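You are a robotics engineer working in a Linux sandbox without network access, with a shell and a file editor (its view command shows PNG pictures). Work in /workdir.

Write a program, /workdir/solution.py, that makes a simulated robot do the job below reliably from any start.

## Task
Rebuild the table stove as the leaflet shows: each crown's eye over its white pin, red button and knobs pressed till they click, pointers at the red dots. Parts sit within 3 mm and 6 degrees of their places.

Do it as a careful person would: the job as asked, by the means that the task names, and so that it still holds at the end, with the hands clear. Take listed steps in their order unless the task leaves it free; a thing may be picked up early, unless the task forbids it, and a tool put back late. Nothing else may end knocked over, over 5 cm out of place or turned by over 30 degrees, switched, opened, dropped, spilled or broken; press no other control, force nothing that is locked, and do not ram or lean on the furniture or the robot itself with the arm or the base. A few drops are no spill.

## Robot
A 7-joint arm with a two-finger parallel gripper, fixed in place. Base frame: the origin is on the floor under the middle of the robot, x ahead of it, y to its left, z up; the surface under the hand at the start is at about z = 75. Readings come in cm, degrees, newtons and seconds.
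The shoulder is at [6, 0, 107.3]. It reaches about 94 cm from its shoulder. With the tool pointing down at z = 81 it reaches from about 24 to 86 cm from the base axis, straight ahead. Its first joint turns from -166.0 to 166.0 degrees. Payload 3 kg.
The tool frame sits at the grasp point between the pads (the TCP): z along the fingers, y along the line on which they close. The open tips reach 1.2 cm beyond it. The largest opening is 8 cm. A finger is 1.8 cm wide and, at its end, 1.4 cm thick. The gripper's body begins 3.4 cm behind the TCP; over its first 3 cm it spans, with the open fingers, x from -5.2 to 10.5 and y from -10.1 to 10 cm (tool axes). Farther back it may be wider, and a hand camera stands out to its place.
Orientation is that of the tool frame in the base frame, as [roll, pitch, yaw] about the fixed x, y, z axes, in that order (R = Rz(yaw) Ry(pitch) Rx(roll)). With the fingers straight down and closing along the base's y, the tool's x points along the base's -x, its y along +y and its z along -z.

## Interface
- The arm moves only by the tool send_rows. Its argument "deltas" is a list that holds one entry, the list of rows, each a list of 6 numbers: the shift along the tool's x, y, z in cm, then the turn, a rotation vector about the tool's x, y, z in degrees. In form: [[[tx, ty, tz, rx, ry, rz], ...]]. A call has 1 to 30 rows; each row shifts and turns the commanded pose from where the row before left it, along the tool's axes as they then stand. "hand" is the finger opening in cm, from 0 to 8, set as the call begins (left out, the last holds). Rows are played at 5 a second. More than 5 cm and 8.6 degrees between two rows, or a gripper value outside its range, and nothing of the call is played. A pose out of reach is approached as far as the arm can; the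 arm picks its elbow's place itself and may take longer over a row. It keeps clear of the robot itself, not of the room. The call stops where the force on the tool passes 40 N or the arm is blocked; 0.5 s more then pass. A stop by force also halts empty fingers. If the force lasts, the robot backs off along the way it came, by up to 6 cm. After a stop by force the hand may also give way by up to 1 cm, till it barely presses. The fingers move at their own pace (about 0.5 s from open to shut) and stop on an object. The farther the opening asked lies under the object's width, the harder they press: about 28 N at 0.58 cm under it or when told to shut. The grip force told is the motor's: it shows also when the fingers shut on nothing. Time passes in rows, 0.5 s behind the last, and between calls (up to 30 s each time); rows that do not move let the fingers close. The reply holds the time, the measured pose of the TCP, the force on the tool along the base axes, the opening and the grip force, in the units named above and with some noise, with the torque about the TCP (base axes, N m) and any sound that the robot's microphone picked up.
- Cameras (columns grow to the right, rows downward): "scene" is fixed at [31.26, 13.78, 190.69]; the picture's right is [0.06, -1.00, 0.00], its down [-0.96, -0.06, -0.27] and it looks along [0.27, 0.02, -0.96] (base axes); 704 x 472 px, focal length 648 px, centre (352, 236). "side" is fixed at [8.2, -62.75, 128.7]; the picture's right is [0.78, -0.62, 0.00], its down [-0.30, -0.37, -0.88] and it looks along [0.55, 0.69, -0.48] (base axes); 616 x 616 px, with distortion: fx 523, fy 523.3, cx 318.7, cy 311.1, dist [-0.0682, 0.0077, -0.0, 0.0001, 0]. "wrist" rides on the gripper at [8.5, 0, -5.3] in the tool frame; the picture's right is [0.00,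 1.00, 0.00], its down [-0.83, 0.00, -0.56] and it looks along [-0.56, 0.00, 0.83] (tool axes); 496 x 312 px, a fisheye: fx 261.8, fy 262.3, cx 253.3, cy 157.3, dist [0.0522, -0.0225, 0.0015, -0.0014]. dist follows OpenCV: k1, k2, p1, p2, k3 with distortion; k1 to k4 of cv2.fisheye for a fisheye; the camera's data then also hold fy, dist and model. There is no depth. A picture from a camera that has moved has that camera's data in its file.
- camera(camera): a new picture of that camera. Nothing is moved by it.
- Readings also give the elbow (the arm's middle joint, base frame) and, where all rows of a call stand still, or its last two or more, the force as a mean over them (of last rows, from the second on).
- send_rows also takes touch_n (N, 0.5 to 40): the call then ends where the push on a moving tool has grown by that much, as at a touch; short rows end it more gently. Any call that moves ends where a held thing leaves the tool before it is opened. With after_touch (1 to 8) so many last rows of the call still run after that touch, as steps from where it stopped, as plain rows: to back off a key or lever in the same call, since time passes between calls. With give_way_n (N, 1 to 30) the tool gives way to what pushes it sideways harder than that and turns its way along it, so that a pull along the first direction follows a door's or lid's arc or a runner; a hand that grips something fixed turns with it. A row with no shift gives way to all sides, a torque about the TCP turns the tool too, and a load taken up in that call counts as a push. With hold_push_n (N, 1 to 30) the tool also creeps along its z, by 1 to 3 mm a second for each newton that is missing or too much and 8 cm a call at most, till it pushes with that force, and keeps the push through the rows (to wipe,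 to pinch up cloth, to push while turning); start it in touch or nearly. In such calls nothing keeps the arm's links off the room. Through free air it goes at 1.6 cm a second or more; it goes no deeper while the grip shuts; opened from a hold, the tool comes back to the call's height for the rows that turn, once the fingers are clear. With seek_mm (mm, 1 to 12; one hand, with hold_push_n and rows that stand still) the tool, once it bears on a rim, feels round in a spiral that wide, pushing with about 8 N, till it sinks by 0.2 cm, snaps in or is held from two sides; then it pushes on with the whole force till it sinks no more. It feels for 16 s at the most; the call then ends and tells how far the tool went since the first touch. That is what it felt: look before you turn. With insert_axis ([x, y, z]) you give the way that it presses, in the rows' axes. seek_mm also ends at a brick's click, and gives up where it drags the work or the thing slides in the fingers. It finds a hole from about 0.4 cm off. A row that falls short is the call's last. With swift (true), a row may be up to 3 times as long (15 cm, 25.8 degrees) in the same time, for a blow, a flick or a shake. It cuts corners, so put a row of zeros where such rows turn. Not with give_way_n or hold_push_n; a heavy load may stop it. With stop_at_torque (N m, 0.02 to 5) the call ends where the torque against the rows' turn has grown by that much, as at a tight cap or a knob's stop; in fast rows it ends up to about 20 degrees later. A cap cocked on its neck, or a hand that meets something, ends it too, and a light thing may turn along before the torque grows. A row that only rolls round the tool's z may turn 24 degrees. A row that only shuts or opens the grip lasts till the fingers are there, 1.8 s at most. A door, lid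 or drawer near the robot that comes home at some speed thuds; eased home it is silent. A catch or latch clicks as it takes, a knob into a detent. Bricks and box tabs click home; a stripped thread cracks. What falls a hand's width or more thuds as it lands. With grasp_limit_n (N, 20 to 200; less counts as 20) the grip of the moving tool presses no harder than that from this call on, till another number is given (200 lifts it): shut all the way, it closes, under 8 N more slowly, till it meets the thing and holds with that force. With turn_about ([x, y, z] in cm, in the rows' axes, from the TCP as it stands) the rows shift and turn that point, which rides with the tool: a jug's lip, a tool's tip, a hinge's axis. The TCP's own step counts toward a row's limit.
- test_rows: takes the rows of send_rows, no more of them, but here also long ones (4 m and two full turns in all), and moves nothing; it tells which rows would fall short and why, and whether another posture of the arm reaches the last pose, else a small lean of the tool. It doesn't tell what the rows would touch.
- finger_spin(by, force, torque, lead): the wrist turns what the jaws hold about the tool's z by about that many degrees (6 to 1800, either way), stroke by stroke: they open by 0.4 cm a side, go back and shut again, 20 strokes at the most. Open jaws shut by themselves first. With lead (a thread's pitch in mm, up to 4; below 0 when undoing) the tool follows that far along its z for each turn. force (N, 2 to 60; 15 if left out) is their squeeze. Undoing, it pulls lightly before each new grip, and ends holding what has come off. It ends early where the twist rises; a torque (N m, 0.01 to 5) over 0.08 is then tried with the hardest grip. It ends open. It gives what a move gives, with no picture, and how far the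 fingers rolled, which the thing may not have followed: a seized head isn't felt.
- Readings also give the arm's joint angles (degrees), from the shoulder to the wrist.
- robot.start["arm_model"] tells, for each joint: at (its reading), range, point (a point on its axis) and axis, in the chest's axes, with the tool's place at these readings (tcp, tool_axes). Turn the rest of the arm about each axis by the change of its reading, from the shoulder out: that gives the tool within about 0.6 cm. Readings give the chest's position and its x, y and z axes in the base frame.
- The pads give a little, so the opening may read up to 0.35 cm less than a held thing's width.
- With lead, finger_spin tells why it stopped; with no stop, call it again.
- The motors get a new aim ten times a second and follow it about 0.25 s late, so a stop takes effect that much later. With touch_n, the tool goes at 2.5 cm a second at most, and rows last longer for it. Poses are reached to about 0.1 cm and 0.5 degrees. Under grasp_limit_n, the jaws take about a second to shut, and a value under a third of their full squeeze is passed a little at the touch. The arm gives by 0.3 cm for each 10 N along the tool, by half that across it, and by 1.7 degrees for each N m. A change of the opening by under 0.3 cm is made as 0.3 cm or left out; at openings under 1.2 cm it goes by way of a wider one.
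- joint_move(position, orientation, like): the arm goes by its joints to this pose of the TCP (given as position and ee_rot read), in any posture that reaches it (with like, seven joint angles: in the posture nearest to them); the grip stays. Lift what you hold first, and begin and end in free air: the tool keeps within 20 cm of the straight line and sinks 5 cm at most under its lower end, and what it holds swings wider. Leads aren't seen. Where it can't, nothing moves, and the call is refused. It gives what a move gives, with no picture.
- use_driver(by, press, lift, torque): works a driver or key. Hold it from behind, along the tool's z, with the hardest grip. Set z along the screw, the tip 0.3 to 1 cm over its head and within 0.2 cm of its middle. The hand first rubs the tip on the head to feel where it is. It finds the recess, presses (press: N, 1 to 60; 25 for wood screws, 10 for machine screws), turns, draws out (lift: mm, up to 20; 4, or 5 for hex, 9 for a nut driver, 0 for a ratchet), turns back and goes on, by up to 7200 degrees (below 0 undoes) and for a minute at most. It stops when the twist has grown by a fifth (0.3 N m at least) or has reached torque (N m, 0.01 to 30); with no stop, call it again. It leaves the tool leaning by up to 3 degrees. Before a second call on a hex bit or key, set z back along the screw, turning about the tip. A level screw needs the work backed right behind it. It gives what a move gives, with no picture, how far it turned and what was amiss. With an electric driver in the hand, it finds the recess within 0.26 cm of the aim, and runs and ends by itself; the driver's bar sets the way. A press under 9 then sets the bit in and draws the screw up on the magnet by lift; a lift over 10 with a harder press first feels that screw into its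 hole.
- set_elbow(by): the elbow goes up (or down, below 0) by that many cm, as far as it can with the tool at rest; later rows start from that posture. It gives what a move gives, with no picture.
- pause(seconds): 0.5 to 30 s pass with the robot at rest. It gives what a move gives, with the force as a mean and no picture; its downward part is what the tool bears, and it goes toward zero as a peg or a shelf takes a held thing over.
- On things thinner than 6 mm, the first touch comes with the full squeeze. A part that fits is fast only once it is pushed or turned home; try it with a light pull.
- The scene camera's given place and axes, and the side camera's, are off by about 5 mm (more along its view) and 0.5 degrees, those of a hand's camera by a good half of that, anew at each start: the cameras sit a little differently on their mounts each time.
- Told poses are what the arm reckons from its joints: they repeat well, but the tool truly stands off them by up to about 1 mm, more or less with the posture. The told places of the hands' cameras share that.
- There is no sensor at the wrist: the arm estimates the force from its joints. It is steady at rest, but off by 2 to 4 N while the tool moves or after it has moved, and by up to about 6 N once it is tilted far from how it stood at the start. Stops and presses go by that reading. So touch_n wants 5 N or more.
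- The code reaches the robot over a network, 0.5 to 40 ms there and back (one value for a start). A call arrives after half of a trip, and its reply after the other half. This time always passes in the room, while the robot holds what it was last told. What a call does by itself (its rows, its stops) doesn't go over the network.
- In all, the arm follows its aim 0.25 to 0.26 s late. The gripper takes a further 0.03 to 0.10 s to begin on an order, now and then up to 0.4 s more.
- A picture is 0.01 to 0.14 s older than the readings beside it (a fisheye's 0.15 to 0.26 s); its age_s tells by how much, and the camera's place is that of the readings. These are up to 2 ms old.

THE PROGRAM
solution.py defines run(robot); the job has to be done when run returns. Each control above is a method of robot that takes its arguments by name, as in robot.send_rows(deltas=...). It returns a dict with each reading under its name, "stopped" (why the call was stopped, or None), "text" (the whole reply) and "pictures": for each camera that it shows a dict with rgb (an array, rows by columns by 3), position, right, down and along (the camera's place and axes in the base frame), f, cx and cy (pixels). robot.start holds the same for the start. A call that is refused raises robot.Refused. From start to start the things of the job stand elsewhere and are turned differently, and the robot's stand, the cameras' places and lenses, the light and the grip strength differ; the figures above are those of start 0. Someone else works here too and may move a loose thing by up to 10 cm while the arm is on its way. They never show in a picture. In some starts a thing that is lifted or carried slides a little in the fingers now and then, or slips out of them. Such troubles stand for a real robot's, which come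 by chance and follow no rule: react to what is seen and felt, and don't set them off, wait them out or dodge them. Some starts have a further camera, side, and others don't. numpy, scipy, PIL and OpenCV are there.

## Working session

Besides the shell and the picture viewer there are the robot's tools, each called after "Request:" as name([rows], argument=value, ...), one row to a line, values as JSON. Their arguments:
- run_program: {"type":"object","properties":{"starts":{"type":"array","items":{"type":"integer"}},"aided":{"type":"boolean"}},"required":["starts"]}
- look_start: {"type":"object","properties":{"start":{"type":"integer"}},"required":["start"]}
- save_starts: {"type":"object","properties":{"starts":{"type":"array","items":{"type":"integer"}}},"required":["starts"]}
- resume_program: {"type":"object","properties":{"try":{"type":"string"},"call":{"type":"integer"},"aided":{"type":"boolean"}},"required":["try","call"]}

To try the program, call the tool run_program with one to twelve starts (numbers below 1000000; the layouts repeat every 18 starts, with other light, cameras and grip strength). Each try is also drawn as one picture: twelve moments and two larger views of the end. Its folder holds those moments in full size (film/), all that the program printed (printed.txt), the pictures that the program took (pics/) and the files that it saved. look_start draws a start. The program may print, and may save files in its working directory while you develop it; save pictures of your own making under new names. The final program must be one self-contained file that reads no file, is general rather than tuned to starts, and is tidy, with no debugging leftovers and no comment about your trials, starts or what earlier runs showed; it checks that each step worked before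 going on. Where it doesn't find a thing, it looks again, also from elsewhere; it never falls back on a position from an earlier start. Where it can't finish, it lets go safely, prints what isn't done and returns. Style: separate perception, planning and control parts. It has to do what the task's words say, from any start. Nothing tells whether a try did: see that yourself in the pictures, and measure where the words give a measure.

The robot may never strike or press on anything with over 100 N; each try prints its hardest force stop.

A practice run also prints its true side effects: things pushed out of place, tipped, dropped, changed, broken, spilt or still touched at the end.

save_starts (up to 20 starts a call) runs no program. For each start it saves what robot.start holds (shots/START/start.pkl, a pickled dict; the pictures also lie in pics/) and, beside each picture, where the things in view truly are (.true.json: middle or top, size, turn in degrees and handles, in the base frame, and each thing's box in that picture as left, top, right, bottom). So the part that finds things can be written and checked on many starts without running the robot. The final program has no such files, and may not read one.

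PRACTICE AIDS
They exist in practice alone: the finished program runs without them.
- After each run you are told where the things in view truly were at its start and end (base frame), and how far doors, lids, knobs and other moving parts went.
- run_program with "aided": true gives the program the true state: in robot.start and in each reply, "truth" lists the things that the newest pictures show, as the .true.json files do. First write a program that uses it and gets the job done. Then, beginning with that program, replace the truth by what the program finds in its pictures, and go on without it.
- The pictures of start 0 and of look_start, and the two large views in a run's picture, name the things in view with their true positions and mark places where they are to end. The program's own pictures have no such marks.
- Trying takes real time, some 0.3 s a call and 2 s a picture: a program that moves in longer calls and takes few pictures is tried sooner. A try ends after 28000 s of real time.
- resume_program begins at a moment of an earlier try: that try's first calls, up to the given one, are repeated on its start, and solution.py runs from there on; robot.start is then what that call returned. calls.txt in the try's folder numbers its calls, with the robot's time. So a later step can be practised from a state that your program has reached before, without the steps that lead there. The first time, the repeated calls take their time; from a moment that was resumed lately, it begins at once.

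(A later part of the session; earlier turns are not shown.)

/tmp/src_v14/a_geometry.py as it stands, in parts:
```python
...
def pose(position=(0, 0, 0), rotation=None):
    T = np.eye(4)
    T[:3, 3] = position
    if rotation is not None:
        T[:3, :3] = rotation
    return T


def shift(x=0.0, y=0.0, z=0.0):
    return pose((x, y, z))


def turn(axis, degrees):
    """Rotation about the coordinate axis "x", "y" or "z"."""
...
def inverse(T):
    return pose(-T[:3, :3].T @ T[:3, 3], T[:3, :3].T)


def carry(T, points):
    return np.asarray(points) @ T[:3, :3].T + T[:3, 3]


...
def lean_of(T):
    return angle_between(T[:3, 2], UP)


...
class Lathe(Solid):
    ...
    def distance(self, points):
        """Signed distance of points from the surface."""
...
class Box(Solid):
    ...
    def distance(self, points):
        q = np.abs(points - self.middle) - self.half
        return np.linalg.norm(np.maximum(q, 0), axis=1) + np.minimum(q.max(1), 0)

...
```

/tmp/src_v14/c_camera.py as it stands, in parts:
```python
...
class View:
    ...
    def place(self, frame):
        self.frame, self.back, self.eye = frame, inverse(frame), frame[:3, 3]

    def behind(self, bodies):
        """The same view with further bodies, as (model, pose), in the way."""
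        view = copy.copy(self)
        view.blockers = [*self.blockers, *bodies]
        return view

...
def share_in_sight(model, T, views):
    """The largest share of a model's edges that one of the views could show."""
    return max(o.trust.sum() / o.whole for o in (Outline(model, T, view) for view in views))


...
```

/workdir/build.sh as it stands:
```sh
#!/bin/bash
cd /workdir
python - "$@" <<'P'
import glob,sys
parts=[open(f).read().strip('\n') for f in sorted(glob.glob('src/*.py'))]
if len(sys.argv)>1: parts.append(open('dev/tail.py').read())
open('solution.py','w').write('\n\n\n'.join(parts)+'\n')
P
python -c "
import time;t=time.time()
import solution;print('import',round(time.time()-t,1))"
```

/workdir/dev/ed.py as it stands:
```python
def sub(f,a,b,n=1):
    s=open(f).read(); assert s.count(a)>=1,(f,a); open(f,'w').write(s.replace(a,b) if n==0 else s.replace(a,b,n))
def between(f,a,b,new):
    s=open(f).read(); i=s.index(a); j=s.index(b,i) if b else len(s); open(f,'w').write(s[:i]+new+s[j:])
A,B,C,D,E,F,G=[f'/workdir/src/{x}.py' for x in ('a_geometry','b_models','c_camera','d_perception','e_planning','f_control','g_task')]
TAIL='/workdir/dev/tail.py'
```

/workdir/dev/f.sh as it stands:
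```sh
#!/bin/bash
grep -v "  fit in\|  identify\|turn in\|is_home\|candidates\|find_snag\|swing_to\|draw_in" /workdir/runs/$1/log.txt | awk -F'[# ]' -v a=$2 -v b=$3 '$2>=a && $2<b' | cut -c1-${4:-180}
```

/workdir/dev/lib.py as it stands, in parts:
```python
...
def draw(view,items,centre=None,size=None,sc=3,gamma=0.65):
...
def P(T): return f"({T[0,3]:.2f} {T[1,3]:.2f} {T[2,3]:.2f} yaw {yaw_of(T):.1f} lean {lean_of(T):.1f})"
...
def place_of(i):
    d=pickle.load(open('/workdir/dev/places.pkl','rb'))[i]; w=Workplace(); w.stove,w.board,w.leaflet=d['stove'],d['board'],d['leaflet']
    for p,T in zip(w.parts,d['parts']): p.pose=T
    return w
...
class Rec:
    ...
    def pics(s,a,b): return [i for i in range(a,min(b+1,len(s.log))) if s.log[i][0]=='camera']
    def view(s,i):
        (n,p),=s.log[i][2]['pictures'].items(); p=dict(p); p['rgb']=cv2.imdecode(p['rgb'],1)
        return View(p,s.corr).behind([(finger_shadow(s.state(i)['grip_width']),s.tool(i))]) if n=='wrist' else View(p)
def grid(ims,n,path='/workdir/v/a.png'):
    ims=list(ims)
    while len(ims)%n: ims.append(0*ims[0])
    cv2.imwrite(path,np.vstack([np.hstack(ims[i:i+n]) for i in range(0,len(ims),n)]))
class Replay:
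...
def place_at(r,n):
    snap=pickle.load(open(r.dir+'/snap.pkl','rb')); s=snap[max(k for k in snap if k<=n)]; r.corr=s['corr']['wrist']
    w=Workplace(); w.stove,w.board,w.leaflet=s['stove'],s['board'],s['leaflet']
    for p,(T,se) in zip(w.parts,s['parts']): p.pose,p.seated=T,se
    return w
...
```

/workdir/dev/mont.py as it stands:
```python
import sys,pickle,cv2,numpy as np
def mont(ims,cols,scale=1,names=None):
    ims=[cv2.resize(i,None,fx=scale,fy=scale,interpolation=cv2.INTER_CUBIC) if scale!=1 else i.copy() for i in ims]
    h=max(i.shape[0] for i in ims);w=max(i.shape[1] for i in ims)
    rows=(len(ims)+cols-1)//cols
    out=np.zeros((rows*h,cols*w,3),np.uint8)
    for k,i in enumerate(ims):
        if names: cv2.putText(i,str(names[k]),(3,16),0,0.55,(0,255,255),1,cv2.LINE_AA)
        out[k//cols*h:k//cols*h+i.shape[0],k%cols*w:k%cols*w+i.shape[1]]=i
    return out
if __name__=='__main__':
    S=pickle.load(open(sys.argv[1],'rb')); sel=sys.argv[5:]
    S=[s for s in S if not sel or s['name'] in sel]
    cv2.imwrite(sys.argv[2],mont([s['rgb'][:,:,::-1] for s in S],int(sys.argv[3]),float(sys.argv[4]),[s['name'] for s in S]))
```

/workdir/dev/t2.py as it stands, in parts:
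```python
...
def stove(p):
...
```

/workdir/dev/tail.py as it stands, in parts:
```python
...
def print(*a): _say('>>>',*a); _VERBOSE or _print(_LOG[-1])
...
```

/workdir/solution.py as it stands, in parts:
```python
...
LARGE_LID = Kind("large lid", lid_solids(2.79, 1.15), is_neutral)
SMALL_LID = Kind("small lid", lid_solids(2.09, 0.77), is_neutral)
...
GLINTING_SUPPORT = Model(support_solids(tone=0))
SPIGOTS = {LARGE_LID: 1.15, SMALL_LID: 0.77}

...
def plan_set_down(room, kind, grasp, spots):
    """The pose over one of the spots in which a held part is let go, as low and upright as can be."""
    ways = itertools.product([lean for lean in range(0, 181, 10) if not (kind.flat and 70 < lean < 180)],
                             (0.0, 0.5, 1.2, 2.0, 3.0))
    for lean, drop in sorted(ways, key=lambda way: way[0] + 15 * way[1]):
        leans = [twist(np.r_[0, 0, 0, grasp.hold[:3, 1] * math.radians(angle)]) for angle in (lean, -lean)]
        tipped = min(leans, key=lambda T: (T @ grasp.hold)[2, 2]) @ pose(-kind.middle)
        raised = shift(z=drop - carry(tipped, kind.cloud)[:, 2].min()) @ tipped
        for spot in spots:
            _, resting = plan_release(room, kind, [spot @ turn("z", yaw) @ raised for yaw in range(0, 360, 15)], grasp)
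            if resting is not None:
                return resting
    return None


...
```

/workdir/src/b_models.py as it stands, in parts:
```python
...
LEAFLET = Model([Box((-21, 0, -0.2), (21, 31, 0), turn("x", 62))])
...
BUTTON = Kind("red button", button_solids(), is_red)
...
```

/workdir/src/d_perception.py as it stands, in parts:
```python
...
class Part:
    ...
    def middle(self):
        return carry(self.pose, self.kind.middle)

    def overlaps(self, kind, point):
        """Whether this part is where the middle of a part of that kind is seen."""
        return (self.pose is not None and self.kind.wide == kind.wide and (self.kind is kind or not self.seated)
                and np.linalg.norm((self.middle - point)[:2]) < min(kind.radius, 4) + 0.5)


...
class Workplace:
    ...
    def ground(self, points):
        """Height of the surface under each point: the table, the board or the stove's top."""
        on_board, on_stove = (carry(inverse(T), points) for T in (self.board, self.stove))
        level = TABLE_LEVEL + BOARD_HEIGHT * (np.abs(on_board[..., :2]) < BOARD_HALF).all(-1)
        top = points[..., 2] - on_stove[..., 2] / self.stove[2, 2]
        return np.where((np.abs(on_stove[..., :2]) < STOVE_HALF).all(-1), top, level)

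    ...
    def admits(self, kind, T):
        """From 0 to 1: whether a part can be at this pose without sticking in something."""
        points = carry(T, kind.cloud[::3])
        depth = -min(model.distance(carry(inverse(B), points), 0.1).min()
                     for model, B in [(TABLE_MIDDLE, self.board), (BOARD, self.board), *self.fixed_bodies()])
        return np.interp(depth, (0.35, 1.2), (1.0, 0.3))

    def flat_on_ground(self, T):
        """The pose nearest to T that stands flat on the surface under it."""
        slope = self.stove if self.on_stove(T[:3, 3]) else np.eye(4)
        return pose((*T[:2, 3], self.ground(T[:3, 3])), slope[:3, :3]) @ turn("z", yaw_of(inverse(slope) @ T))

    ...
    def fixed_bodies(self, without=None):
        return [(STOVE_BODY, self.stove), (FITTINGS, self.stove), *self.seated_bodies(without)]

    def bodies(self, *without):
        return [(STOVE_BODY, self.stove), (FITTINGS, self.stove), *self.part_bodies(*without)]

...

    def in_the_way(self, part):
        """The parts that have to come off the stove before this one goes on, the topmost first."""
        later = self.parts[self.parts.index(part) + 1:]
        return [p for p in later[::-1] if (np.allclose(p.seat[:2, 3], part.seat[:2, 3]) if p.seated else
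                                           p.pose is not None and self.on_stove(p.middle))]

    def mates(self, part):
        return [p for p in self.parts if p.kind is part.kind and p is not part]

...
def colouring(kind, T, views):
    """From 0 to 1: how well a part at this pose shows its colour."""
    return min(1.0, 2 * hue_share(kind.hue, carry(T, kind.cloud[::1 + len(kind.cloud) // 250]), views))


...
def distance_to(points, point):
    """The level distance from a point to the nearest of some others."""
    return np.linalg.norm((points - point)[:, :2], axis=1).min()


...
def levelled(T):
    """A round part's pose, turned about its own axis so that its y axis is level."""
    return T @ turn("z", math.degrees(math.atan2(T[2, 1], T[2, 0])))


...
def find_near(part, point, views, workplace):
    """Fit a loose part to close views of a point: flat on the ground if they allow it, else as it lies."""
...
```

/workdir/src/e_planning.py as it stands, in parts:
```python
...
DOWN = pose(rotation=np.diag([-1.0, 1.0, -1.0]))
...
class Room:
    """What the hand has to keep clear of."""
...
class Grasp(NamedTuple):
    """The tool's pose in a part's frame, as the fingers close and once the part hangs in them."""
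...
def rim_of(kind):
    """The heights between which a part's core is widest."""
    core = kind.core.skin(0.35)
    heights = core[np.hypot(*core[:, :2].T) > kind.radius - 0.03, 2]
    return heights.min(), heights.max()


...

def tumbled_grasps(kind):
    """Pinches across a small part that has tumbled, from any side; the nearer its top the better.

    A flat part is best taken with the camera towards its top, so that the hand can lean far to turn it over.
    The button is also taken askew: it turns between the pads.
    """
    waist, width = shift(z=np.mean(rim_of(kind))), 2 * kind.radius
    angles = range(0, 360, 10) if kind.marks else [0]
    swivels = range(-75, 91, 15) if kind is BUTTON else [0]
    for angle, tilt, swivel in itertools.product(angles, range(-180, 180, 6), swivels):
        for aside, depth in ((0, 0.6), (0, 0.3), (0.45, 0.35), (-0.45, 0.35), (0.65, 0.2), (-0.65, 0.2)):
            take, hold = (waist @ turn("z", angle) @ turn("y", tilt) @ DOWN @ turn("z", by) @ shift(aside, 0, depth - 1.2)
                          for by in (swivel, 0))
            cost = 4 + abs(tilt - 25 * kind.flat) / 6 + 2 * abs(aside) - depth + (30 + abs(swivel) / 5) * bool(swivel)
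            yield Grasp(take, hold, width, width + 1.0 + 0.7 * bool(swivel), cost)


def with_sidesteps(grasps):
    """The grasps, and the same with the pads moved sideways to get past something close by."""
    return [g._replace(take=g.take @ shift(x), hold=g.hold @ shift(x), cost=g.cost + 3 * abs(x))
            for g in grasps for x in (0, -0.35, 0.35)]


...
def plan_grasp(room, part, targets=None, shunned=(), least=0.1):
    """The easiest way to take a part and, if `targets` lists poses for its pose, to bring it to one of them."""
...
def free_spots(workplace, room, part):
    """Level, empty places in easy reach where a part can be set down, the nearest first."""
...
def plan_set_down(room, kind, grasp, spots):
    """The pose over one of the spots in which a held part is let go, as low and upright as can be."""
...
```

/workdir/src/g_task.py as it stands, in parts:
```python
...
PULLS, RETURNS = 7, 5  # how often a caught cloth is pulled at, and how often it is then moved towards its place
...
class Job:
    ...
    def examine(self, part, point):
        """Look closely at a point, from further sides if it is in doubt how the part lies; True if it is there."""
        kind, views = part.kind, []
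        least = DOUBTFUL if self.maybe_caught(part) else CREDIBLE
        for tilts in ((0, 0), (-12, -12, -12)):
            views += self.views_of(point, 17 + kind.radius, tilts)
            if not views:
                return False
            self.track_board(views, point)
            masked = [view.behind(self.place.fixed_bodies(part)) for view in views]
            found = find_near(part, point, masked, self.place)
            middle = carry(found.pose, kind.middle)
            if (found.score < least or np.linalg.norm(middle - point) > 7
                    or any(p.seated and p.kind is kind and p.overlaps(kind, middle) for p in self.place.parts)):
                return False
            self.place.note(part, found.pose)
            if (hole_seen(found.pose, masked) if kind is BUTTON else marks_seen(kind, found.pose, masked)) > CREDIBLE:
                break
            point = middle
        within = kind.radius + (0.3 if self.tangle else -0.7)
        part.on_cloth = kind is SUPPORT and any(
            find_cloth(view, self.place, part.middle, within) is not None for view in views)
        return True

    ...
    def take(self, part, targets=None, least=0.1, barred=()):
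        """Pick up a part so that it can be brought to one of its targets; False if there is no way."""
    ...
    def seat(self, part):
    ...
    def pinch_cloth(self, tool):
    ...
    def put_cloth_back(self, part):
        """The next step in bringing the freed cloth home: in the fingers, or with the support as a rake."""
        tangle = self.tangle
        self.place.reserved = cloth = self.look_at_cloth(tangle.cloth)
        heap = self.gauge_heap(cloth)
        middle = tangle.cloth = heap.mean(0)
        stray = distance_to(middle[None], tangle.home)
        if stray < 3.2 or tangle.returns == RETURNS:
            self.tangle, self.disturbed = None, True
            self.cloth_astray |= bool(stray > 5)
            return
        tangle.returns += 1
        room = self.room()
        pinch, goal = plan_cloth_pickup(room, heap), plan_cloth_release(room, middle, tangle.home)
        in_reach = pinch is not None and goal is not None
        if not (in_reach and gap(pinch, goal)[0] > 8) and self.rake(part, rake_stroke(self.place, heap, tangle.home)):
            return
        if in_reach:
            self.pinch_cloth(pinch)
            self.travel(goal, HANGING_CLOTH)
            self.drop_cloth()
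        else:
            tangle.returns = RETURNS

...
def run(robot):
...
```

```bash
cd /workdir; dev/f.sh 074_start217 0 200 190 | grep -v sits_well | head -60; sed -n 10,22p runs/074_start217/calls.txt | cut -c1-220
```

```text
#6 t360 examine large lid at [65.8 33.4 82.4] -> True (65.62 30.56 81.77 yaw -91.0 lean 20.5)
#6 t360 plan_grasp large lid NONE
#6 t360 plan_grasp large lid NONE
#6 t360 plan_grasp large lid cost 0.0 [-0.08 0.00 1.98 | 0.0 -4.0 0.0] head 89 lean 16 reach 61.8 bend 58 roll -48
#10 t381   refit score 0.39 marks 1.00 change [-0.09 0.08 -0.03 | 0.1 0.0 -0.0]
#13 t385    ! stopped in row 10: the force on the tool changed by as much  None [65.64, 31.12, 84.19] [1.0, -2.0, 1.2] 6.61 
#16 t389    ! stopped in row 3: the force on the tool changed by as much a None [65.58, 31.12, 84.04] [1.1, 1.0, -0.5] 5.59 
#18 t392 >>> The large lid: it does not come away.
#27 t403 examine large lid at [65.6 30.8 82.9] -> False (65.59 30.53 82.15 yaw 89.7 lean 19.7)
#29 t410 take_stock large lid (66.68 47.22 76.20 yaw 0.0 lean 0.0); small lid (68.26 -2.61 76.20 yaw 0.0 lean 0.0); left pan support (73.55 56.29 76.07 yaw -9.8 lean 0.1); right pan support 
#35 t429 examine large lid at [66.7 47.2 76.9] -> True (66.92 47.25 77.77 yaw -42.4 lean 179.8)
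#35 t429 plan_grasp large lid NONE
#35 t429 plan_grasp large lid cost 29.4 [-0.36 0.00 0.15 | 0.0 174.0 0.0] head -122 lean 6 reach 70.5 bend 67 roll -199
#40 t442   refit score 0.54 marks 1.00 change [0.03 -0.00 -0.00 | -0.1 0.1 0.0]
#45 t450 plan_set_down (45.32 53.56 76.50 yaw 0.0 lean 180.0) head 0 lean 6 reach 57.7 bend 31 roll 62
#51 t466    ! stopped in row 16: the force on the tool changed by as much  None [45.72, 53.63, 76.46] [0.4, -0.6, 0.2] 5.49 
#53 t469 advance ==== large lid False
#61 t478 examine large lid at [45.4 53.6 75.8] -> True (45.44 53.53 76.52 yaw -75.2 lean 179.9)
#61 t478 plan_grasp large lid NONE
#61 t478 plan_grasp large lid cost 26.9 [-0.19 0.00 -0.13 | 0.0 156.0 0.0] head -155 lean 24 reach 66.2 bend 72 roll -159
#68 t492   refit score 0.48 marks 1.00 change [-0.02 -0.06 -0.00 | -0.4 0.4 0.1]
#73 t500 plan_set_down (44.75 54.00 80.38 yaw 135.0 lean 70.0) head 135 lean 86 reach 69.8 bend 108 roll -45
#80 t517 advance ==== large lid False
#88 t528 examine large lid at [44.7 54.  75.8] -> True (43.72 55.19 74.88 yaw -32.5 lean 0.0)
#88 t528 plan_grasp large lid cost 0.0 [0.00 0.00 1.98 | 0.0 0.0 0.0] head 148 lean 0 reach 58.9 bend 37 roll -92
#93 t536   refit score 0.57 marks 1.00 change [-0.22 0.02 0.16 | 0.6 -1.1 -0.0]
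#100 t545 find_in_hand score 0.84 change [0.43 0.01 -0.11 | -0.3 -1.0 0.0] width 5.47
#104 t551 find_in_hand score 0.72 change [0.09 -0.00 -0.02 | 0.0 0.2 0.1] width 5.47
#107 t554 find_in_hand score 0.80 change [-0.03 0.02 -0.02 | -0.2 -0.1 -0.4] width 5.47
#111 t560 insert large lid True left [-0.04 -0.01 0.01 | 0.1 -0.2 -0.0] head 121 lean 1 reach 57.4 bend 44 roll -95 j7 -102.0
#116 t565 advance ==== large lid True
#125 t576 inspect ==== ['small lid', 'left pan support', 'right pan support', 'left knob', 'right knob', 'red button']
#126 t583 >>> ['the small lid is not on its seat', 'the left pan support is not on its seat', 'the right pan support is not on its seat', 'the left knob is not on its seat', 'the right knob 
#127 t583 cpu 39
10 21.4 s send_rows
11 22.5 s send_rows
12 23.6 s send_rows
13 23.6 s camera
14 29.7 s send_rows
15 30.9 s send_rows
16 30.9 s camera
17 34.4 s send_rows
18 35.5 s send_rows
19 35.6 s camera
20 42.8 s send_rows
21 42.8 s camera
22 61.7 s send_rows
```

```bash
cd /workdir && export OMP_NUM_THREADS=1 OPENBLAS_NUM_THREADS=1 && grep -n "def share_in_sight" -A8 src/*.py; grep -n "^def rate" -A14 src/c_camera.py; cat > dev/t124.py <<'EOF'
exec(open('dev/lib.py').read())
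def inside(w,kind,T):
    pts=carry(T,kind.cloud[::3]); d=-np.min([m.distance(carry(inverse(B),pts),0.1) for m,B in w.fixed_bodies()[1:]],axis=0)
    return round(d.max(),2),[round((d>x).mean(),2) for x in (0,0.1,0.2,0.3)]
r=Rec('074_start217'); r0=Rec('071_start217'); w=place_at(r0,217); r.corr=r0.corr; p=w.parts[4]
print(P(p.pose))
views=[r.view(i).behind(w.fixed_bodies(p)) for i in r.pics(0,6)[-2:]]
p.pose=w.flat_on_ground(shift(65.84,33.39,81.62)); f=find_near(p,p.middle,views,w)
print(round(f.score,2),P(f.pose),np.round(carry(f.pose,p.kind.middle),2),'sight',share_in_sight(p.kind.model,f.pose,views),'adm',w.admits(p.kind,f.pose),'col',colouring(p.kind,f.pose,views),inside(w,p.kind,f.pose))
grid([draw(v,[(p.kind.model,f.pose)],(65.6,30.5,83),160,3) for v in views],2)
print('seat',[inside(w,p.kind,w.stove@p.seat@shift(x,0,z)) for x,z in ((0,0),(0.2,-0.1),(0.2,-0.25))])
# all recorded finds on the stove
for d in sorted(glob.glob('/workdir/runs/0[5-7][0-9]_start*')):
    if not os.path.exists(d+'/log.txt'): continue
    for m in re.finditer(r'#(\d+) t\d+ examine (.*?) at \[.*?\] -> True \((\S+) (\S+) (\S+) yaw (\S+) lean (\S+)\)',open(d+'/log.txt').read()):
        if float(m[5])>79.5: print(os.path.basename(d),m[1],m[2],m.group(3,4,5,7))
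EOF
python dev/t124.py
```

```text
src/c_camera.py:200:def share_in_sight(model, T, views):
src/c_camera.py-201-    """The largest share of a model's edges that one of the views could show."""
src/c_camera.py-202-    return max(o.trust.sum() / o.whole for o in (Outline(model, T, view) for view in views))
src/c_camera.py-203-
src/c_camera.py-204-
src/c_camera.py-205-def fit(model, guess, views, slack, about=np.eye(4), reaches=FINE, least=0.35):
src/c_camera.py-206-    """Move the model, within `slack` of the guess, till its edges lie on those of the pictures."""
src/c_camera.py-207-    guess, about = rigid(guess), rigid(about)
src/c_camera.py-208-    T, back = guess, inverse(about)
193:def rate(model, T, views, least=0.35):
194-    """Share of the model's visible edges that the pictures confirm."""
195-    outlines = [Outline(model, T, view).search(T, 1.5) for view in views]
196-    seen = max(sum(o.trust.sum() for o in outlines), least * min(o.whole for o in outlines))
197-    return sum(o.agreement(T) for o in outlines) / seen
198-
199-
200-def share_in_sight(model, T, views):
201-    """The largest share of a model's edges that one of the views could show."""
202-    return max(o.trust.sum() / o.whole for o in (Outline(model, T, view) for view in views))
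203-
204-
205-def fit(model, guess, views, slack, about=np.eye(4), reaches=FINE, least=0.35):
206-    """Move the model, within `slack` of the guess, till its edges lie on those of the pictures."""
207-    guess, about = rigid(guess), rigid(about)
(65.84 33.39 81.62 yaw 132.8 lean 0.2)
0.45 (65.71 30.55 81.56 yaw -86.3 lean 15.5) [65.7  30.75 82.28] sight 0.4019607843137255 adm 0.7973251710343281 col 1.0 (np.float64(0.6), [np.float64(0.55), np.float64(0.38), np.float64(0.19), np.float64(0.09)])
seat [(np.float64(0.11), [np.float64(0.27), np.float64(0.07), np.float64(0.0), np.float64(0.0)]), (np.float64(0.21), [np.float64(0.38), np.float64(0.25), np.float64(0.07), np.float64(0.0)]), (np.float64(0.36), [np.float64(0.39), np.float64(0.34), np.float64(0.29), np.float64(0.17)])]
053_start25 552 right drip ring ('57.40', '-0.52', '81.67', '3.7')
053_start25 558 small lid ('57.29', '1.07', '83.18', '4.6')
053_start25 582 right drip ring ('57.39', '-0.53', '81.66', '3.6')
053_start25 588 small crown ('57.49', '0.97', '81.84', '3.9')
053_start25 612 right drip ring ('57.39', '-0.54', '81.69', '3.8')
053_start25 633 right drip ring ('57.39', '-0.31', '81.63', '4.2')
054_start22 184 small crown ('72.18', '23.48', '82.30', '12.8')
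061_start25 678 right drip ring ('59.68', '1.09', '81.98', '4.5')
061_start25 684 small lid ('57.44', '1.02', '83.17', '6.8')
061_start25 707 right drip ring ('59.70', '1.05', '82.02', '4.1')
061_start25 713 small crown ('57.41', '0.99', '81.77', '3.9')
061_start25 737 right drip ring ('59.66', '1.07', '81.97', '4.6')
061_start38 366 large crown ('68.37', '28.27', '85.81', '154.0')
065_start134 222 large lid ('69.99', '24.74', '83.48', '1.6')
065_start137 206 large lid ('48.38', '53.79', '83.39', '2.3')
069_start204 196 small crown ('54.80', '19.54', '82.43', '10.2')
069_start212 282 small lid ('49.06', '3.11', '83.57', '9.7')
069_start212 309 small lid ('49.46', '3.66', '83.33', '4.0')
074_start217 6 large lid ('65.62', '30.56', '81.77', '20.5')
```

View /workdir/v/a.png

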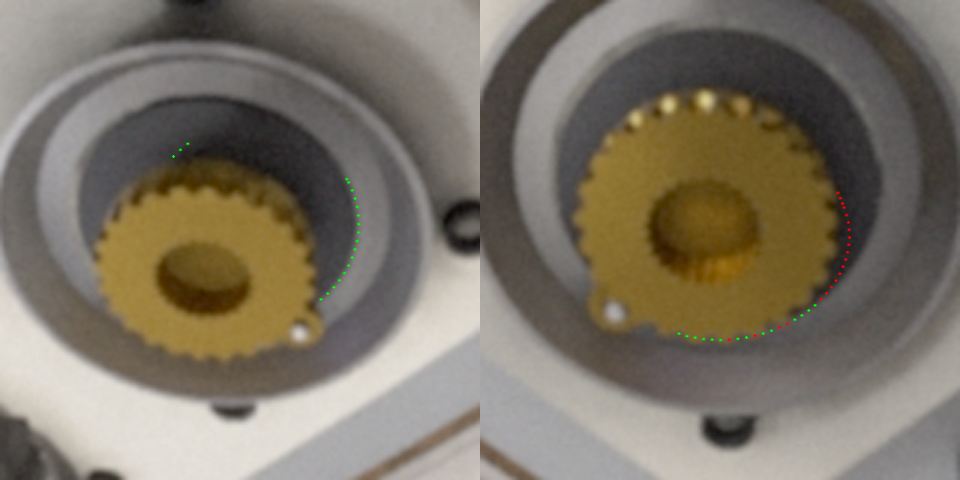

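```bash
cd /workdir && export OMP_NUM_THREADS=1 OPENBLAS_NUM_THREADS=1 && cat > /tmp/e5.py <<'EOF'
exec(open('dev/ed.py').read())
sub(D,'''    def in_the_way(self, part):
''','''    def is_taken(self, part, point):
        """Whether a part's middle can't be at a point: its mate sits there, or an earlier small part over it."""
        earlier = [] if part.kind.wide else [p for p in self.parts[:self.parts.index(part)] if not p.kind.wide]
        return (any(p.seated and p.overlaps(part.kind, point) for p in self.mates(part))
                or any(p.seated and p.middle[2] > point[2] and distance_to(p.middle[None], point) < p.kind.radius
                       for p in earlier))

    def in_the_way(self, part):
''')
sub(G,'''            if (found.score < least or np.linalg.norm(middle - point) > 7
                    or any(p.seated and p.kind is kind and p.overlaps(kind, middle) for p in self.place.parts)):
                return False
''','''            if found.score < least or np.linalg.norm(middle - point) > 7 or self.place.is_taken(part, middle):
                return False
''')
sub(G,'if stray < 3.2 or tangle.returns == RETURNS:','if stray < 1.6 + 0.5 * tangle.returns or tangle.returns == RETURNS:')
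sub(G,'''        if in_reach:
            self.pinch_cloth(pinch)''','''        if in_reach and stray > 3.2:
            self.pinch_cloth(pinch)''')
between(E,'def tumbled_grasps','def with_sidesteps','''def tumbled_grasps(kind):
    """Pinches across a small part that has tumbled, from any side; the nearer its top the better.

    A flat part is best taken with the camera towards its top, so that the hand can lean far to turn it over.
    The button may also be taken askew, as it turns between the pads.
    """
    waist, width = shift(z=np.mean(rim_of(kind))), 2 * kind.radius
    angles = range(0, 360, 10) if kind.marks else [0]
    swivels = range(-75, 91, 15) if kind is BUTTON else [0]
    for angle, tilt, swivel in itertools.product(angles, range(-180, 180, 6), swivels):
        square = waist @ turn("z", angle) @ turn("y", tilt) @ DOWN
        askew = square @ turn("z", swivel)
        cost = 4 + abs(tilt - 25 * kind.flat) / 6 + (30 + abs(swivel) / 5 if swivel else 0)
        for aside, depth in ((0, 0.6), (0, 0.3), (0.45, 0.35), (-0.45, 0.35), (0.65, 0.2), (-0.65, 0.2)):
            offset = shift(aside, 0, depth - 1.2)
            yield Grasp(askew @ offset, square @ offset, width, width + (1.7 if swivel else 1.0),
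                        cost + 2 * abs(aside) - depth)


''')
EOF
python /tmp/e5.py; awk 'length>120' src/*.py; python dev/t123.py 2>&1 | tail -5; cat > dev/t125.py <<'EOF'
exec(open('dev/lib.py').read())
sh=np.array([6,0,107.3]); rng=np.random.default_rng(int(sys.argv[1])); t0=time.time()
# tumbled small parts anywhere near the stove
while time.time()-t0<100:
    L=int(rng.integers(18)); w=place_of(L); k=int(rng.choice([2,3,4,5,8,10,10,10])); p=w.parts[k]
    for q in w.parts[:k]: q.seated=True; q.pose=w.stove@q.seat
    xy=carry(w.stove,(rng.uniform(-27,27),rng.uniform(-22,14),0))[:2]
    lean={10:rng.choice([90,90,180]),8:rng.choice([62,180])}.get(k,180)
    R=turn('z',rng.uniform(0,360))@turn('x',lean)@turn('z',rng.uniform(0,360))@pose(-p.kind.middle)
    g=w.ground(np.r_[xy,76.]); T=shift(*xy,g-carry(R,p.kind.cloud)[:,2].min())@R
    if not p.kind.marks: T=levelled(T)
    pts=carry(T,p.kind.cloud)
    gp=min(m.distance(carry(inverse(B),pts),9).min() for m,B in w.bodies(p)[1:]+[(LEAFLET,w.leaflet)])
    if gp<0.2 or np.ptp(w.ground(pts))>0.5: continue
    p.pose=T; t=time.time(); room=Room(w,sh,p); plan=plan_grasp(room,p); t1=time.time()-t
    R=plan and plan_set_down(room,p.kind,plan.grasp,free_spots(w,room,p)[:16:4])
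    print(p.kind.name,lean,'L',L,np.round(carry(inverse(w.stove),p.middle),1),'NONE' if plan is None else f'cost {plan.grasp.cost:.0f} '+('no set-down' if R is None else f'lean {lean_of(R):.0f} drop {carry(R,p.kind.cloud)[:,2].min()-w.ground(R[:3,3]):.1f}'),f't {t1:.0f} {time.time()-t:.0f}',flush=True)
EOF
(python dev/t125.py 1 > /tmp/o1.txt & python dev/t125.py 2 > /tmp/o2.txt; wait); sort /tmp/o1.txt /tmp/o2.txt
```

```text
   refit 0.82 [-0.02 -0.00 -0.03 | -0.1 -0.2 -0.0]
(51.35 25.03 75.84 yaw -138.9 lean 89.2)
16.737770795822144
   grasp 61.1 [-0.19 0.46 0.00 | 0.0 -0.0 45.0] head 178 lean 24 reach 47.1 bend 16 swiv 55 roll -85 (52.17 25.66 77.02 yaw 151.0 lean 156.4)
(44.15 25.40 76.08 yaw 105.0 lean 40.0) head 105 lean 62 reach 51.4 bend 78 swiv 50 roll -20
knob 180 L 10 [-13.5  -7.6   2.2] cost 24 lean 90 drop 0.0 t 0 3
knob 180 L 7 [-20.7   0.2  -3.1] cost 24 lean 90 drop 0.0 t 0 3
knob 180 L 8 [ 18.4 -15.9  -4.6] cost 26 lean 90 drop 0.0 t 3 5
knob 180 L 8 [ 24.3 -16.8  -4.6] cost 24 lean 90 drop 0.0 t 1 2
knob 62 L 14 [-26.4 -16.7  -4.6] cost 12 lean 20 drop 0.5 t 0 1
knob 62 L 17 [ 14.6 -19.7  -5. ] NONE t 1 1
knob 62 L 3 [24.3  9.1 -3.8] NONE t 1 1
knob 62 L 8 [-11.4 -18.2  -5. ] cost 12 lean 10 drop 0.5 t 0 1
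large crown 180 L 0 [-17.4 -15.1  -4.6] NONE t 4 4
large crown 180 L 1 [ -7.5 -18.6  -5.7] cost 32 lean 180 drop 0.0 t 4 6
large crown 180 L 1 [-11.  -21.6  -5.7] cost 28 lean 180 drop 0.0 t 3 4
large crown 180 L 2 [ -5.7 -17.1  -5.7] cost 39 lean 180 drop 0.0 t 6 8
large crown 180 L 3 [ 12.4 -18.1  -5.7] cost 38 lean 180 drop 0.0 t 5 6
large crown 180 L 4 [-25.1   3.3  -4.2] cost 36 lean 180 drop 0.0 t 6 7
large crown 180 L 7 [ 1.5 -5.4  1. ] cost 27 lean 70 drop 2.0 t 3 4
large lid 180 L 0 [ 24.2 -18.1  -4.5] cost 26 lean 70 drop 3.0 t 1 2
large lid 180 L 13 [-21.7   4.7  -4.8] cost 35 lean 180 drop 0.0 t 6 8
large lid 180 L 2 [ -0.4 -19.5  -6. ] cost 36 lean 180 drop 0.0 t 4 5
large lid 180 L 7 [ 14.1 -21.3  -3.9] cost 34 lean 180 drop 0.0 t 3 3
red button 180 L 1 [  3.  -20.5  -5.9] cost 28 lean 110 drop 0.5 t 5 9
red button 180 L 13 [20.6 11.1 -4.7] cost 26 lean 100 drop 0.0 t 1 2
red button 180 L 15 [23.4 -9.3 -4.7] cost 26 lean 100 drop 0.0 t 1 2
red button 180 L 7 [-26.2   6.1  -4.8] cost 26 lean 100 drop 0.0 t 1 3
red button 180 L 7 [24.2 -9.7 -4.5] cost 26 lean 100 drop 0.0 t 1 2
red button 90 L 0 [ 24.8 -15.9  -4.3] cost 2 lean 10 drop 0.0 t 0 0
red button 90 L 1 [-0.1  2.9  0.9] cost 18 lean 50 drop 0.0 t 1 3
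red button 90 L 10 [-23.7 -18.7  -5.9] cost 15 lean 30 drop 0.0 t 0 1
red button 90 L 12 [  6.3 -20.8  -5.9] cost 19 lean 40 drop 0.0 t 0 2
red button 90 L 14 [25.2 13.6 -4. ] cost 23 lean 50 drop 0.0 t 0 1
red button 90 L 15 [-23.6   7.7  -4.7] cost 19 lean 30 drop 0.0 t 0 1
red button 90 L 16 [  6.5 -17.8  -4.3] cost 18 lean 50 drop 0.0 t 1 2
red button 90 L 16 [-21.5  -2.7  -4.6] cost 60 lean 20 drop 0.5 t 9 9
red button 90 L 17 [  0.  -19.2  -5.9] cost 17 lean 50 drop 0.0 t 2 6
red button 90 L 17 [ -3.1 -20.3  -5.9] cost 60 lean 50 drop 0.0 t 5 8
red button 90 L 17 [19.8  6.6 -4.7] cost 2 lean 0 drop 0.5 t 0 0
red button 90 L 17 [20.8  1.8 -4.7] cost 59 lean 40 drop 0.0 t 8 8
red button 90 L 3 [-20.1  -8.5  -4.7] cost 2 lean 10 drop 0.0 t 0 0
red button 90 L 4 [ 20.5 -18.   -4.8] cost 53 lean 40 drop 0.5 t 2 3
red button 90 L 4 [-14.3 -19.3  -4.7] cost 2 lean 10 drop 0.0 t 0 0
red button 90 L 6 [-20.2   7.   -4.7] cost 57 lean 20 drop 0.5 t 9 9
red button 90 L 6 [-3.2 -7.   0.9] cost 3 lean 10 drop 0.0 t 0 0
red button 90 L 9 [ -2.9 -10.5   0.9] cost 14 lean 30 drop 0.0 t 1 3
red button 90 L 9 [ -3.1 -14.5  -5.9] NONE t 19 19
red button 90 L 9 [-24.2   7.8  -4.7] cost 19 lean 60 drop 0.0 t 1 3
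small crown 180 L 17 [-6.1 -9.8  1. ] cost 26 lean 70 drop 3.0 t 2 4
small crown 180 L 7 [ -2.5 -16.9  -4.1] NONE t 6 6
small crown 180 L 7 [-23.4 -16.2  -4.3] cost 26 lean 70 drop 2.0 t 1 3
small crown 180 L 8 [-13.1  -5.2   1. ] cost 26 lean 70 drop 3.0 t 2 4
small crown 180 L 8 [-3.1 -6.2  1. ] cost 27 lean 180 drop 0.0 t 3 4
small lid 180 L 1 [-20.5  -5.7  -4.8] cost 33 lean 180 drop 0.0 t 6 8
small lid 180 L 12 [26.4  4.5 -4.8] cost 28 lean 180 drop 0.0 t 2 3
small lid 180 L 6 [  0.2 -21.4  -4.8] cost 35 lean 180 drop 0.0 t 3 5
small lid 180 L 7 [-14.2 -16.3  -4.5] cost 32 lean 180 drop 0.0 t 4 5
small lid 180 L 7 [25.6 -1.  -4. ] cost 26 lean 70 drop 3.0 t 1 3
```

```bash
cd /workdir && export OMP_NUM_THREADS=1 OPENBLAS_NUM_THREADS=1 && cat > dev/t126.py <<'EOF'
exec(open('dev/lib.py').read())
sh=np.array([6,0,107.3]); rng=np.random.default_rng(int(sys.argv[1])); t0=time.time()
while time.time()-t0<90:
    L=int(rng.integers(18)); w=place_of(L); k=int(rng.choice([2,3,4,5,4,5])); p=w.parts[k]
    for q in w.parts[:k]: q.seated=True; q.pose=w.stove@q.seat
    xy=carry(w.stove,(rng.uniform(-27,27),rng.uniform(-22,14),0))[:2]
    R=turn('z',rng.uniform(0,360))@turn('x',180)@pose(-p.kind.middle)
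    g=w.ground(np.r_[xy,76.]); T=shift(*xy,g-carry(R,p.kind.cloud)[:,2].min())@R
    pts=carry(T,p.kind.cloud)
    gp=min(m.distance(carry(inverse(B),pts),9).min() for m,B in w.bodies(p)[1:]+[(LEAFLET,w.leaflet)])
    if gp<0.2 or np.ptp(w.ground(pts))>0.5: continue
    p.pose=T; out=[]
    for _ in range(4):
        room=Room(w,sh,p); plan=plan_grasp(room,p)
        R=plan and plan_set_down(room,p.kind,plan.grasp,free_spots(w,room,p)[:16:4])
        if R is None: out.append('NONE'); break
        out.append(f'{np.round(carry(inverse(w.board),p.middle)[:2])} d{np.linalg.norm((p.middle-sh)[:2]):.0f} tilt {lean_of(plan.source@plan.grasp.take@DOWN):.0f} cam {(plan.source@plan.grasp.take)[2,0]:+.1f} -> {lean_of(R):.0f}')
        if lean_of(R)<90: break
        p.pose=shift(z=w.ground(R[:3,3])-carry(R,p.kind.cloud)[:,2].min())@R
    print(p.kind.name,'L',L,' | '.join(out),flush=True)
EOF
(python dev/t126.py 1 > /tmp/o1.txt & python dev/t126.py 2 > /tmp/o2.txt; wait); sort /tmp/o1.txt /tmp/o2.txt
```

```text
large crown L 0 NONE
large crown L 1 [ -8. -23.] d47 tilt 18 cam -0.3 -> 180 | [ -9. -30.] d42 tilt 30 cam -0.5 -> 70
large crown L 1 [ 18. -22.] d38 tilt 12 cam -0.2 -> 180 | [ 36. -21.] d42 tilt 24 cam -0.4 -> 180 | [ 36. -21.] d42 tilt 24 cam -0.4 -> 180 | [ 36. -21.] d42 tilt 24 cam -0.4 -> 180
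large crown L 1 [-11. -26.] d47 tilt 6 cam -0.1 -> 180 | [-12. -30.] d45 tilt 30 cam -0.5 -> 70
large crown L 13 [25. -7.] d53 tilt 30 cam -0.5 -> 70
large crown L 4 [ -7. -32.] d40 tilt 18 cam +0.3 -> 180 | [-30. -29.] d58 tilt 30 cam -0.5 -> 70
large crown L 7 [  3. -17.] d44 tilt 24 cam -0.4 -> 70
large crown L 9 NONE
large lid L 15 [ 25. -20.] d40 tilt 24 cam -0.4 -> 180 | [ 39. -20.] d43 tilt 30 cam -0.5 -> 70
large lid L 15 [-24.   4.] d78 tilt 6 cam +0.1 -> 180 | [-30. -20.] d64 tilt 24 cam -0.4 -> 70
large lid L 4 [-17. -31.] d47 tilt 18 cam -0.3 -> 180 | [-30. -29.] d58 tilt 30 cam -0.5 -> 70
large lid L 5 [ -7. -22.] d47 tilt 36 cam +0.6 -> 180 | [ -6. -29.] d41 tilt 30 cam -0.5 -> 70
large lid L 5 [25.  9.] d68 tilt 30 cam -0.5 -> 70
large lid L 6 [13. 12.] d72 tilt 18 cam +0.3 -> 180 | [ 39. -11.] d56 tilt 36 cam -0.6 -> 70
large lid L 7 [ 14. -33.] d27 tilt 30 cam +0.5 -> 180 | [ 39. -29.] d41 tilt 30 cam -0.5 -> 70
large lid L 8 NONE
small crown L 13 [ 19. -21.] d38 tilt 30 cam -0.5 -> 70
small crown L 15 NONE
small crown L 4 [  4. -31.] d35 tilt 12 cam +0.2 -> 180 | [ 18. -23.] d41 tilt 30 cam -0.5 -> 70
small crown L 8 [-13.  -9.] d63 tilt 30 cam -0.5 -> 70
small lid L 12 [23. -1.] d59 tilt 24 cam -0.4 -> 180 | [ 36. -12.] d50 tilt 36 cam -0.6 -> 70
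small lid L 14 [ -1. -27.] d35 tilt 24 cam -0.4 -> 180 | [-18. -29.] d42 tilt 30 cam -0.5 -> 70
small lid L 14 [-24.   8.] d76 tilt 30 cam -0.5 -> 70
small lid L 17 [ 15. -24.] d37 tilt 18 cam +0.3 -> 180 | [ -6. -29.] d41 tilt 30 cam -0.5 -> 70
small lid L 5 [-14. -20.] d53 tilt 18 cam -0.3 -> 180 | [-15. -29.] d47 tilt 30 cam -0.5 -> 70
small lid L 6 [-0. -4.] d57 tilt 54 cam -0.8 -> 70
small lid L 6 [-13.   8.] d71 tilt 18 cam -0.3 -> 180 | [-36. -11.] d67 tilt 30 cam -0.5 -> 70
small lid L 6 [-24. -12.] d60 tilt 24 cam -0.4 -> 180 | [-30. -21.] d56 tilt 24 cam -0.4 -> 180 | [-30. -21.] d56 tilt 24 cam -0.4 -> 180 | [-30. -21.] d56 tilt 24 cam -0.4 -> 180
small lid L 7 NONE
small lid L 8 [ 24. -21.] d45 tilt 30 cam -0.5 -> 70
```

```bash
cd /workdir && export OMP_NUM_THREADS=1 OPENBLAS_NUM_THREADS=1 && cat > /tmp/e6.py <<'EOF'
exec(open('dev/ed.py').read())
sub(E,'''    """The pose over one of the spots in which a held part is let go, as low and upright as can be."""
    ways = itertools.product([lean for lean in range(0, 181, 10) if not (kind.flat and 70 < lean < 180)],
                             (0.0, 0.5, 1.2, 2.0, 3.0))
''','''    """The pose over one of the spots in which a held part is let go, as low and upright as can be.

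    A flat part is not stood on its edge: it is let go so that it tips upright, or else stays upside down.
    """
    ways = itertools.product([lean for lean in range(0, 181, 10) if not (kind.flat and 70 < lean < 180)],
                             (0.0, 0.5, 1.2, 2.0, 3.0, 4.0))
''')
sub(B,'SPIGOTS = {LARGE_LID: 1.15, SMALL_LID: 0.77}','SPIGOT_RADII = {LARGE_LID: 1.15, SMALL_LID: 0.77}')
sub(D,'SPIGOTS','SPIGOT_RADII',0)
EOF
python /tmp/e6.py; awk 'length>120' src/*.py; ./build.sh; cp -r src /tmp/src_v15; wc -l solution.py; head -30 solution.py; grep -n -i "start\b\|trial\|debug\|open(\|pickle\|truth" solution.py | cut -c1-140 | head -40; python -m pyflakes solution.py 2>&1 | head; diff -r /tmp/src_v13 src | grep '^>' | head -120
```

```text
import 0.5
2588 solution.py
"""Rebuild the table stove in the leaflet's order.

The things are found by fitting edge models to the pictures of the scene camera
and the wrist camera.  Each part is taken with a grasp that also suits its seat,
measured in the hand, seated by touch and checked by sight.
"""

import collections
import copy
import functools
import itertools
import math
from typing import NamedTuple

import cv2
import numpy as np
from numpy.lib.stride_tricks import sliding_window_view
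from scipy.ndimage import maximum_filter1d
from scipy.spatial.transform import Rotation


# ============================================================================
# Geometry: rigid poses and solids (lengths in cm, poses as 4 x 4 matrices)
# ============================================================================

UP = np.array([0.0, 0.0, 1.0])


def pose(position=(0, 0, 0), rotation=None):
    T = np.eye(4)
132:        self.start = np.array(profile, float)
133:        self.run = np.roll(self.start, -1, axis=0) - self.start
136:        low, high = self.start[:, 1].min(), self.start[:, 1].max()
138:        self.bound = math.hypot(self.start[:, 0].max(), (high - low) / 2)
142:        for k, (r, z) in enumerate(self.start):
161:        (r, z), (nr, nz) = self.start[k], self.normal[k]
178:        (r0, z0), (dr, dz) = self.start.T, self.run.T
194:        q = np.c_[np.hypot(points[:, 0], points[:, 1]), points[:, 2]][:, None] - self.start
197:        far[:, self.start[:, 0] + self.run[:, 0] / 2 <= 0] = np.inf
205:        for start, run in zip(self.start, self.run):
207:            for r, z in start + np.arange(count)[:, None] / count * run:
988:def in_the_open(point, view, workplace):
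1006:                and in_the_open(point, view, workplace) and isolation(kind, pose(point), view) > 0.4):
1166:        if len(rated) < 40 and in_the_open(point, view, workplace):
1618:def lane_between(workplace, start, end):
1620:    line = np.linspace(start, end, 30)
1668:def plan_cloth_release(room, start, home):
1671:    return first_in_reach(room, np.linspace(aim, start, 40), TABLE_LEVEL + 4.5)
1699:def straight(start, goal, step=ROW_SHIFT, step_turn=ROW_TURN):
1701:    distance, angle = gap(start, goal)
1703:    return [blend(start, goal, (k + 1) / count) for k in range(count)]
1706:def sweep(shoulder, start, roll, goal, step=ROW_SHIFT):
1707:    """Poses from start to goal that turn the hand the way round that its last joint allows."""
1708:    (lean0, heading0), (lean1, heading1) = lean_and_heading(start), lean_and_heading(goal)
1709:    first, last = Posture(shoulder, start), Posture(shoulder, goal)
1713:    count = max(1, math.ceil(gap(start, goal)[0] / step), math.ceil(angle / ROW_TURN))
1714:    return [twist(np.r_[start[:3, 3] + s * (goal[:3, 3] - start[:3, 3]), lean0 + s * (lean1 - lean0)])
1729:def route(room, start, roll, goal, opening, load=None):
1738:    direct, hub = [start, *sweep(room.shoulder, start, roll, goal, 0.9 * step)], carry(room.board, (0, -10, 0))
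1751:            legs = [straight(start, path[0], step), through(path, step), straight(path[-1], goal, DESCENT_SHIFT)]
1752:            return [leg for leg, begin in zip(legs, (start, path[0], path[-1])) if max(gap(begin, leg[-1])) > 0.3]
1781:        self.robot, self.state = robot, robot.start
1782:        chest = pose(robot.start["chest position"], np.array(robot.start["chest axes"]).T)
1783:        self.shoulder = carry(chest, robot.start["arm_model"]["point"][1])
1784:        self.opening, self.clicks = robot.start["grip_width"], 0
1865:        start = self.pose
1866:        return not self.play(straight(start, pose(way) @ start, step), touch_n=force)
1908:        self.mount = inverse(arm.pose) @ View(robot.start["pictures"]["wrist"]).told
1945:        self.first_view = View(robot.start["pictures"]["scene"])
python3.13: No module named pyflakes
>         self.wide, self.flat = self.radius > 5, self.radius > 2
> SPIGOT_RADII = {LARGE_LID: 1.15, SMALL_LID: 0.77}
> LID_FLIP = shift(z=2.0) @ turn("x", 180)  # turns a lid over and leaves its disc where it was
>     def is_taken(self, part, point):
>         """Whether a part's middle can't be at a point: its mate sits there, or an earlier small part over it."""
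>         earlier = [] if part.kind.wide else [p for p in self.parts[:self.parts.index(part)] if not p.kind.wide]
>         return (any(p.seated and p.overlaps(part.kind, point) for p in self.mates(part))
>                 or any(p.seated and p.middle[2] > point[2] and distance_to(p.middle[None], point) < p.kind.radius
>                        for p in earlier))
> 
> def wrong_side_up(kind, T, views):
>     """Whether a lid that lies about flat is the other way up than at T; a spigot on top shows by its dark side."""
>     if kind not in SPIGOT_RADII or 30 < lean_of(T) < 150:
>         return False
>     upright, darkness = lean_of(T) < 90, []
>     top = T if upright else T @ LID_FLIP
>     line = [(SPIGOT_RADII[kind] + out, 0, 1.8) for out in np.arange(-0.8, 0.81, 0.1)]
>     for view in views:
>         x, y, _ = carry(inverse(top), view.eye)
>         points = np.array([carry(top @ turn("z", math.degrees(math.atan2(y, x)) + angle), line)
>                            for angle in range(-40, 41, 8)])
>         if view.sees(points.reshape(-1, 3)).all():
>             grey = np.median(sample(view.rgb, view.project(points)).mean(2), axis=0) + 1
>             darkness.append(1 - (grey[4:-4] / np.minimum(grey[:-8], grey[8:])).min())
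>     return bool(darkness) and (np.mean(darkness) > 0.3) == upright
> 
> 
>     if wrong_side_up(kind, found.pose, views):
>         found = found._replace(pose=fit(kind.model, found.pose @ LID_FLIP, views, slack, pose(kind.middle)).pose)
> def rim_of(kind):
>     """The heights between which a part's core is widest."""
>     return heights.min(), heights.max()
> 
> 
> def shallow_grasps(kind):
>     """Pinches on the top of a small part's rim, from any side; they serve to move it out of a tight place."""
>     level = rim_of(kind)[1] - 0.6
>     for angle, tilt in itertools.product(range(0, 360, 5) if kind.marks else [0], range(-42, 43, 6)):
>         frame = turn("z", angle) @ shift(-np.clip(tilt / 30, -0.5, 0.5))
>         yield pinch(frame, level + 0.9 * math.sin(math.radians(abs(tilt))), tilt, 2 * kind.radius, 0.35, 5.0)
> 
> 
> def tumbled_grasps(kind):
>     """Pinches across a small part that has tumbled, from any side; the nearer its top the better.
> 
>     A flat part is best taken with the camera towards its top, so that the hand can lean far to turn it over.
>     The button may also be taken askew, as it turns between the pads.
>     """
>     waist, width = shift(z=np.mean(rim_of(kind))), 2 * kind.radius
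>     swivels = range(-75, 91, 15) if kind is BUTTON else [0]
>     for angle, tilt, swivel in itertools.product(angles, range(-180, 180, 6), swivels):
>         square = waist @ turn("z", angle) @ turn("y", tilt) @ DOWN
>         askew = square @ turn("z", swivel)
>         cost = 4 + abs(tilt - 25 * kind.flat) / 6 + (30 + abs(swivel) / 5 if swivel else 0)
>             offset = shift(aside, 0, depth - 1.2)
>             yield Grasp(askew @ offset, square @ offset, width, width + (1.7 if swivel else 1.0),
>                         cost + 2 * abs(aside) - depth)
>     grasps, tumbled = GRASPS[kind], False
>     if targets is None and not kind.wide:
>         tumbled = lean_of(part.pose) > 25
>         grasps = [*grasps, *(tumbled_grasps(kind) if tumbled else shallow_grasps(kind))]
>     for grasp in sorted(grasps, key=lambda g: g.cost):
>     """The pose over one of the spots in which a held part is let go, as low and upright as can be.
> 
>     A flat part is not stood on its edge: it is let go so that it tips upright, or else stays upside down.
>     """
>     ways = itertools.product([lean for lean in range(0, 181, 10) if not (kind.flat and 70 < lean < 180)],
>                              (0.0, 0.5, 1.2, 2.0, 3.0, 4.0))
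>             if found.score < least or np.linalg.norm(middle - point) > 7 or self.place.is_taken(part, middle):
>         if (found.score < CREDIBLE or marks_seen(kind, found.pose, views) < FAINT
>                 or wrong_side_up(kind, found.pose, views)):
>         if stray < 1.6 + 0.5 * tangle.returns or tangle.returns == RETURNS:
>         if in_reach and stray > 3.2:
```

```bash
cd /workdir && export OMP_NUM_THREADS=1 OPENBLAS_NUM_THREADS=1 && cat > dev/t127.py <<'EOF'
exec(open('dev/lib.py').read())
# the new code must take the same decisions as before on a recorded clean try
rb=Replay(sys.argv[1])
try: run(rb)
except Replay.End as e: print('diverged/end at',e,'of',len(rb.rec.log))
print(sys.argv[1],rb.i,len(rb.rec.log))
EOF
(timeout 280 python dev/t127.py 071_start219 & timeout 280 python dev/t127.py 071_start224; wait) 2>&1 | tail
```

```text
The stove is rebuilt.
071_start219 456 457
The large lid: it is no longer where it was.
The small lid: it slipped out of the fingers.
The left pan support: it slipped out of the fingers.
The left knob: it can't be seated as it is held.
The stove is rebuilt.
071_start224 622 623
```

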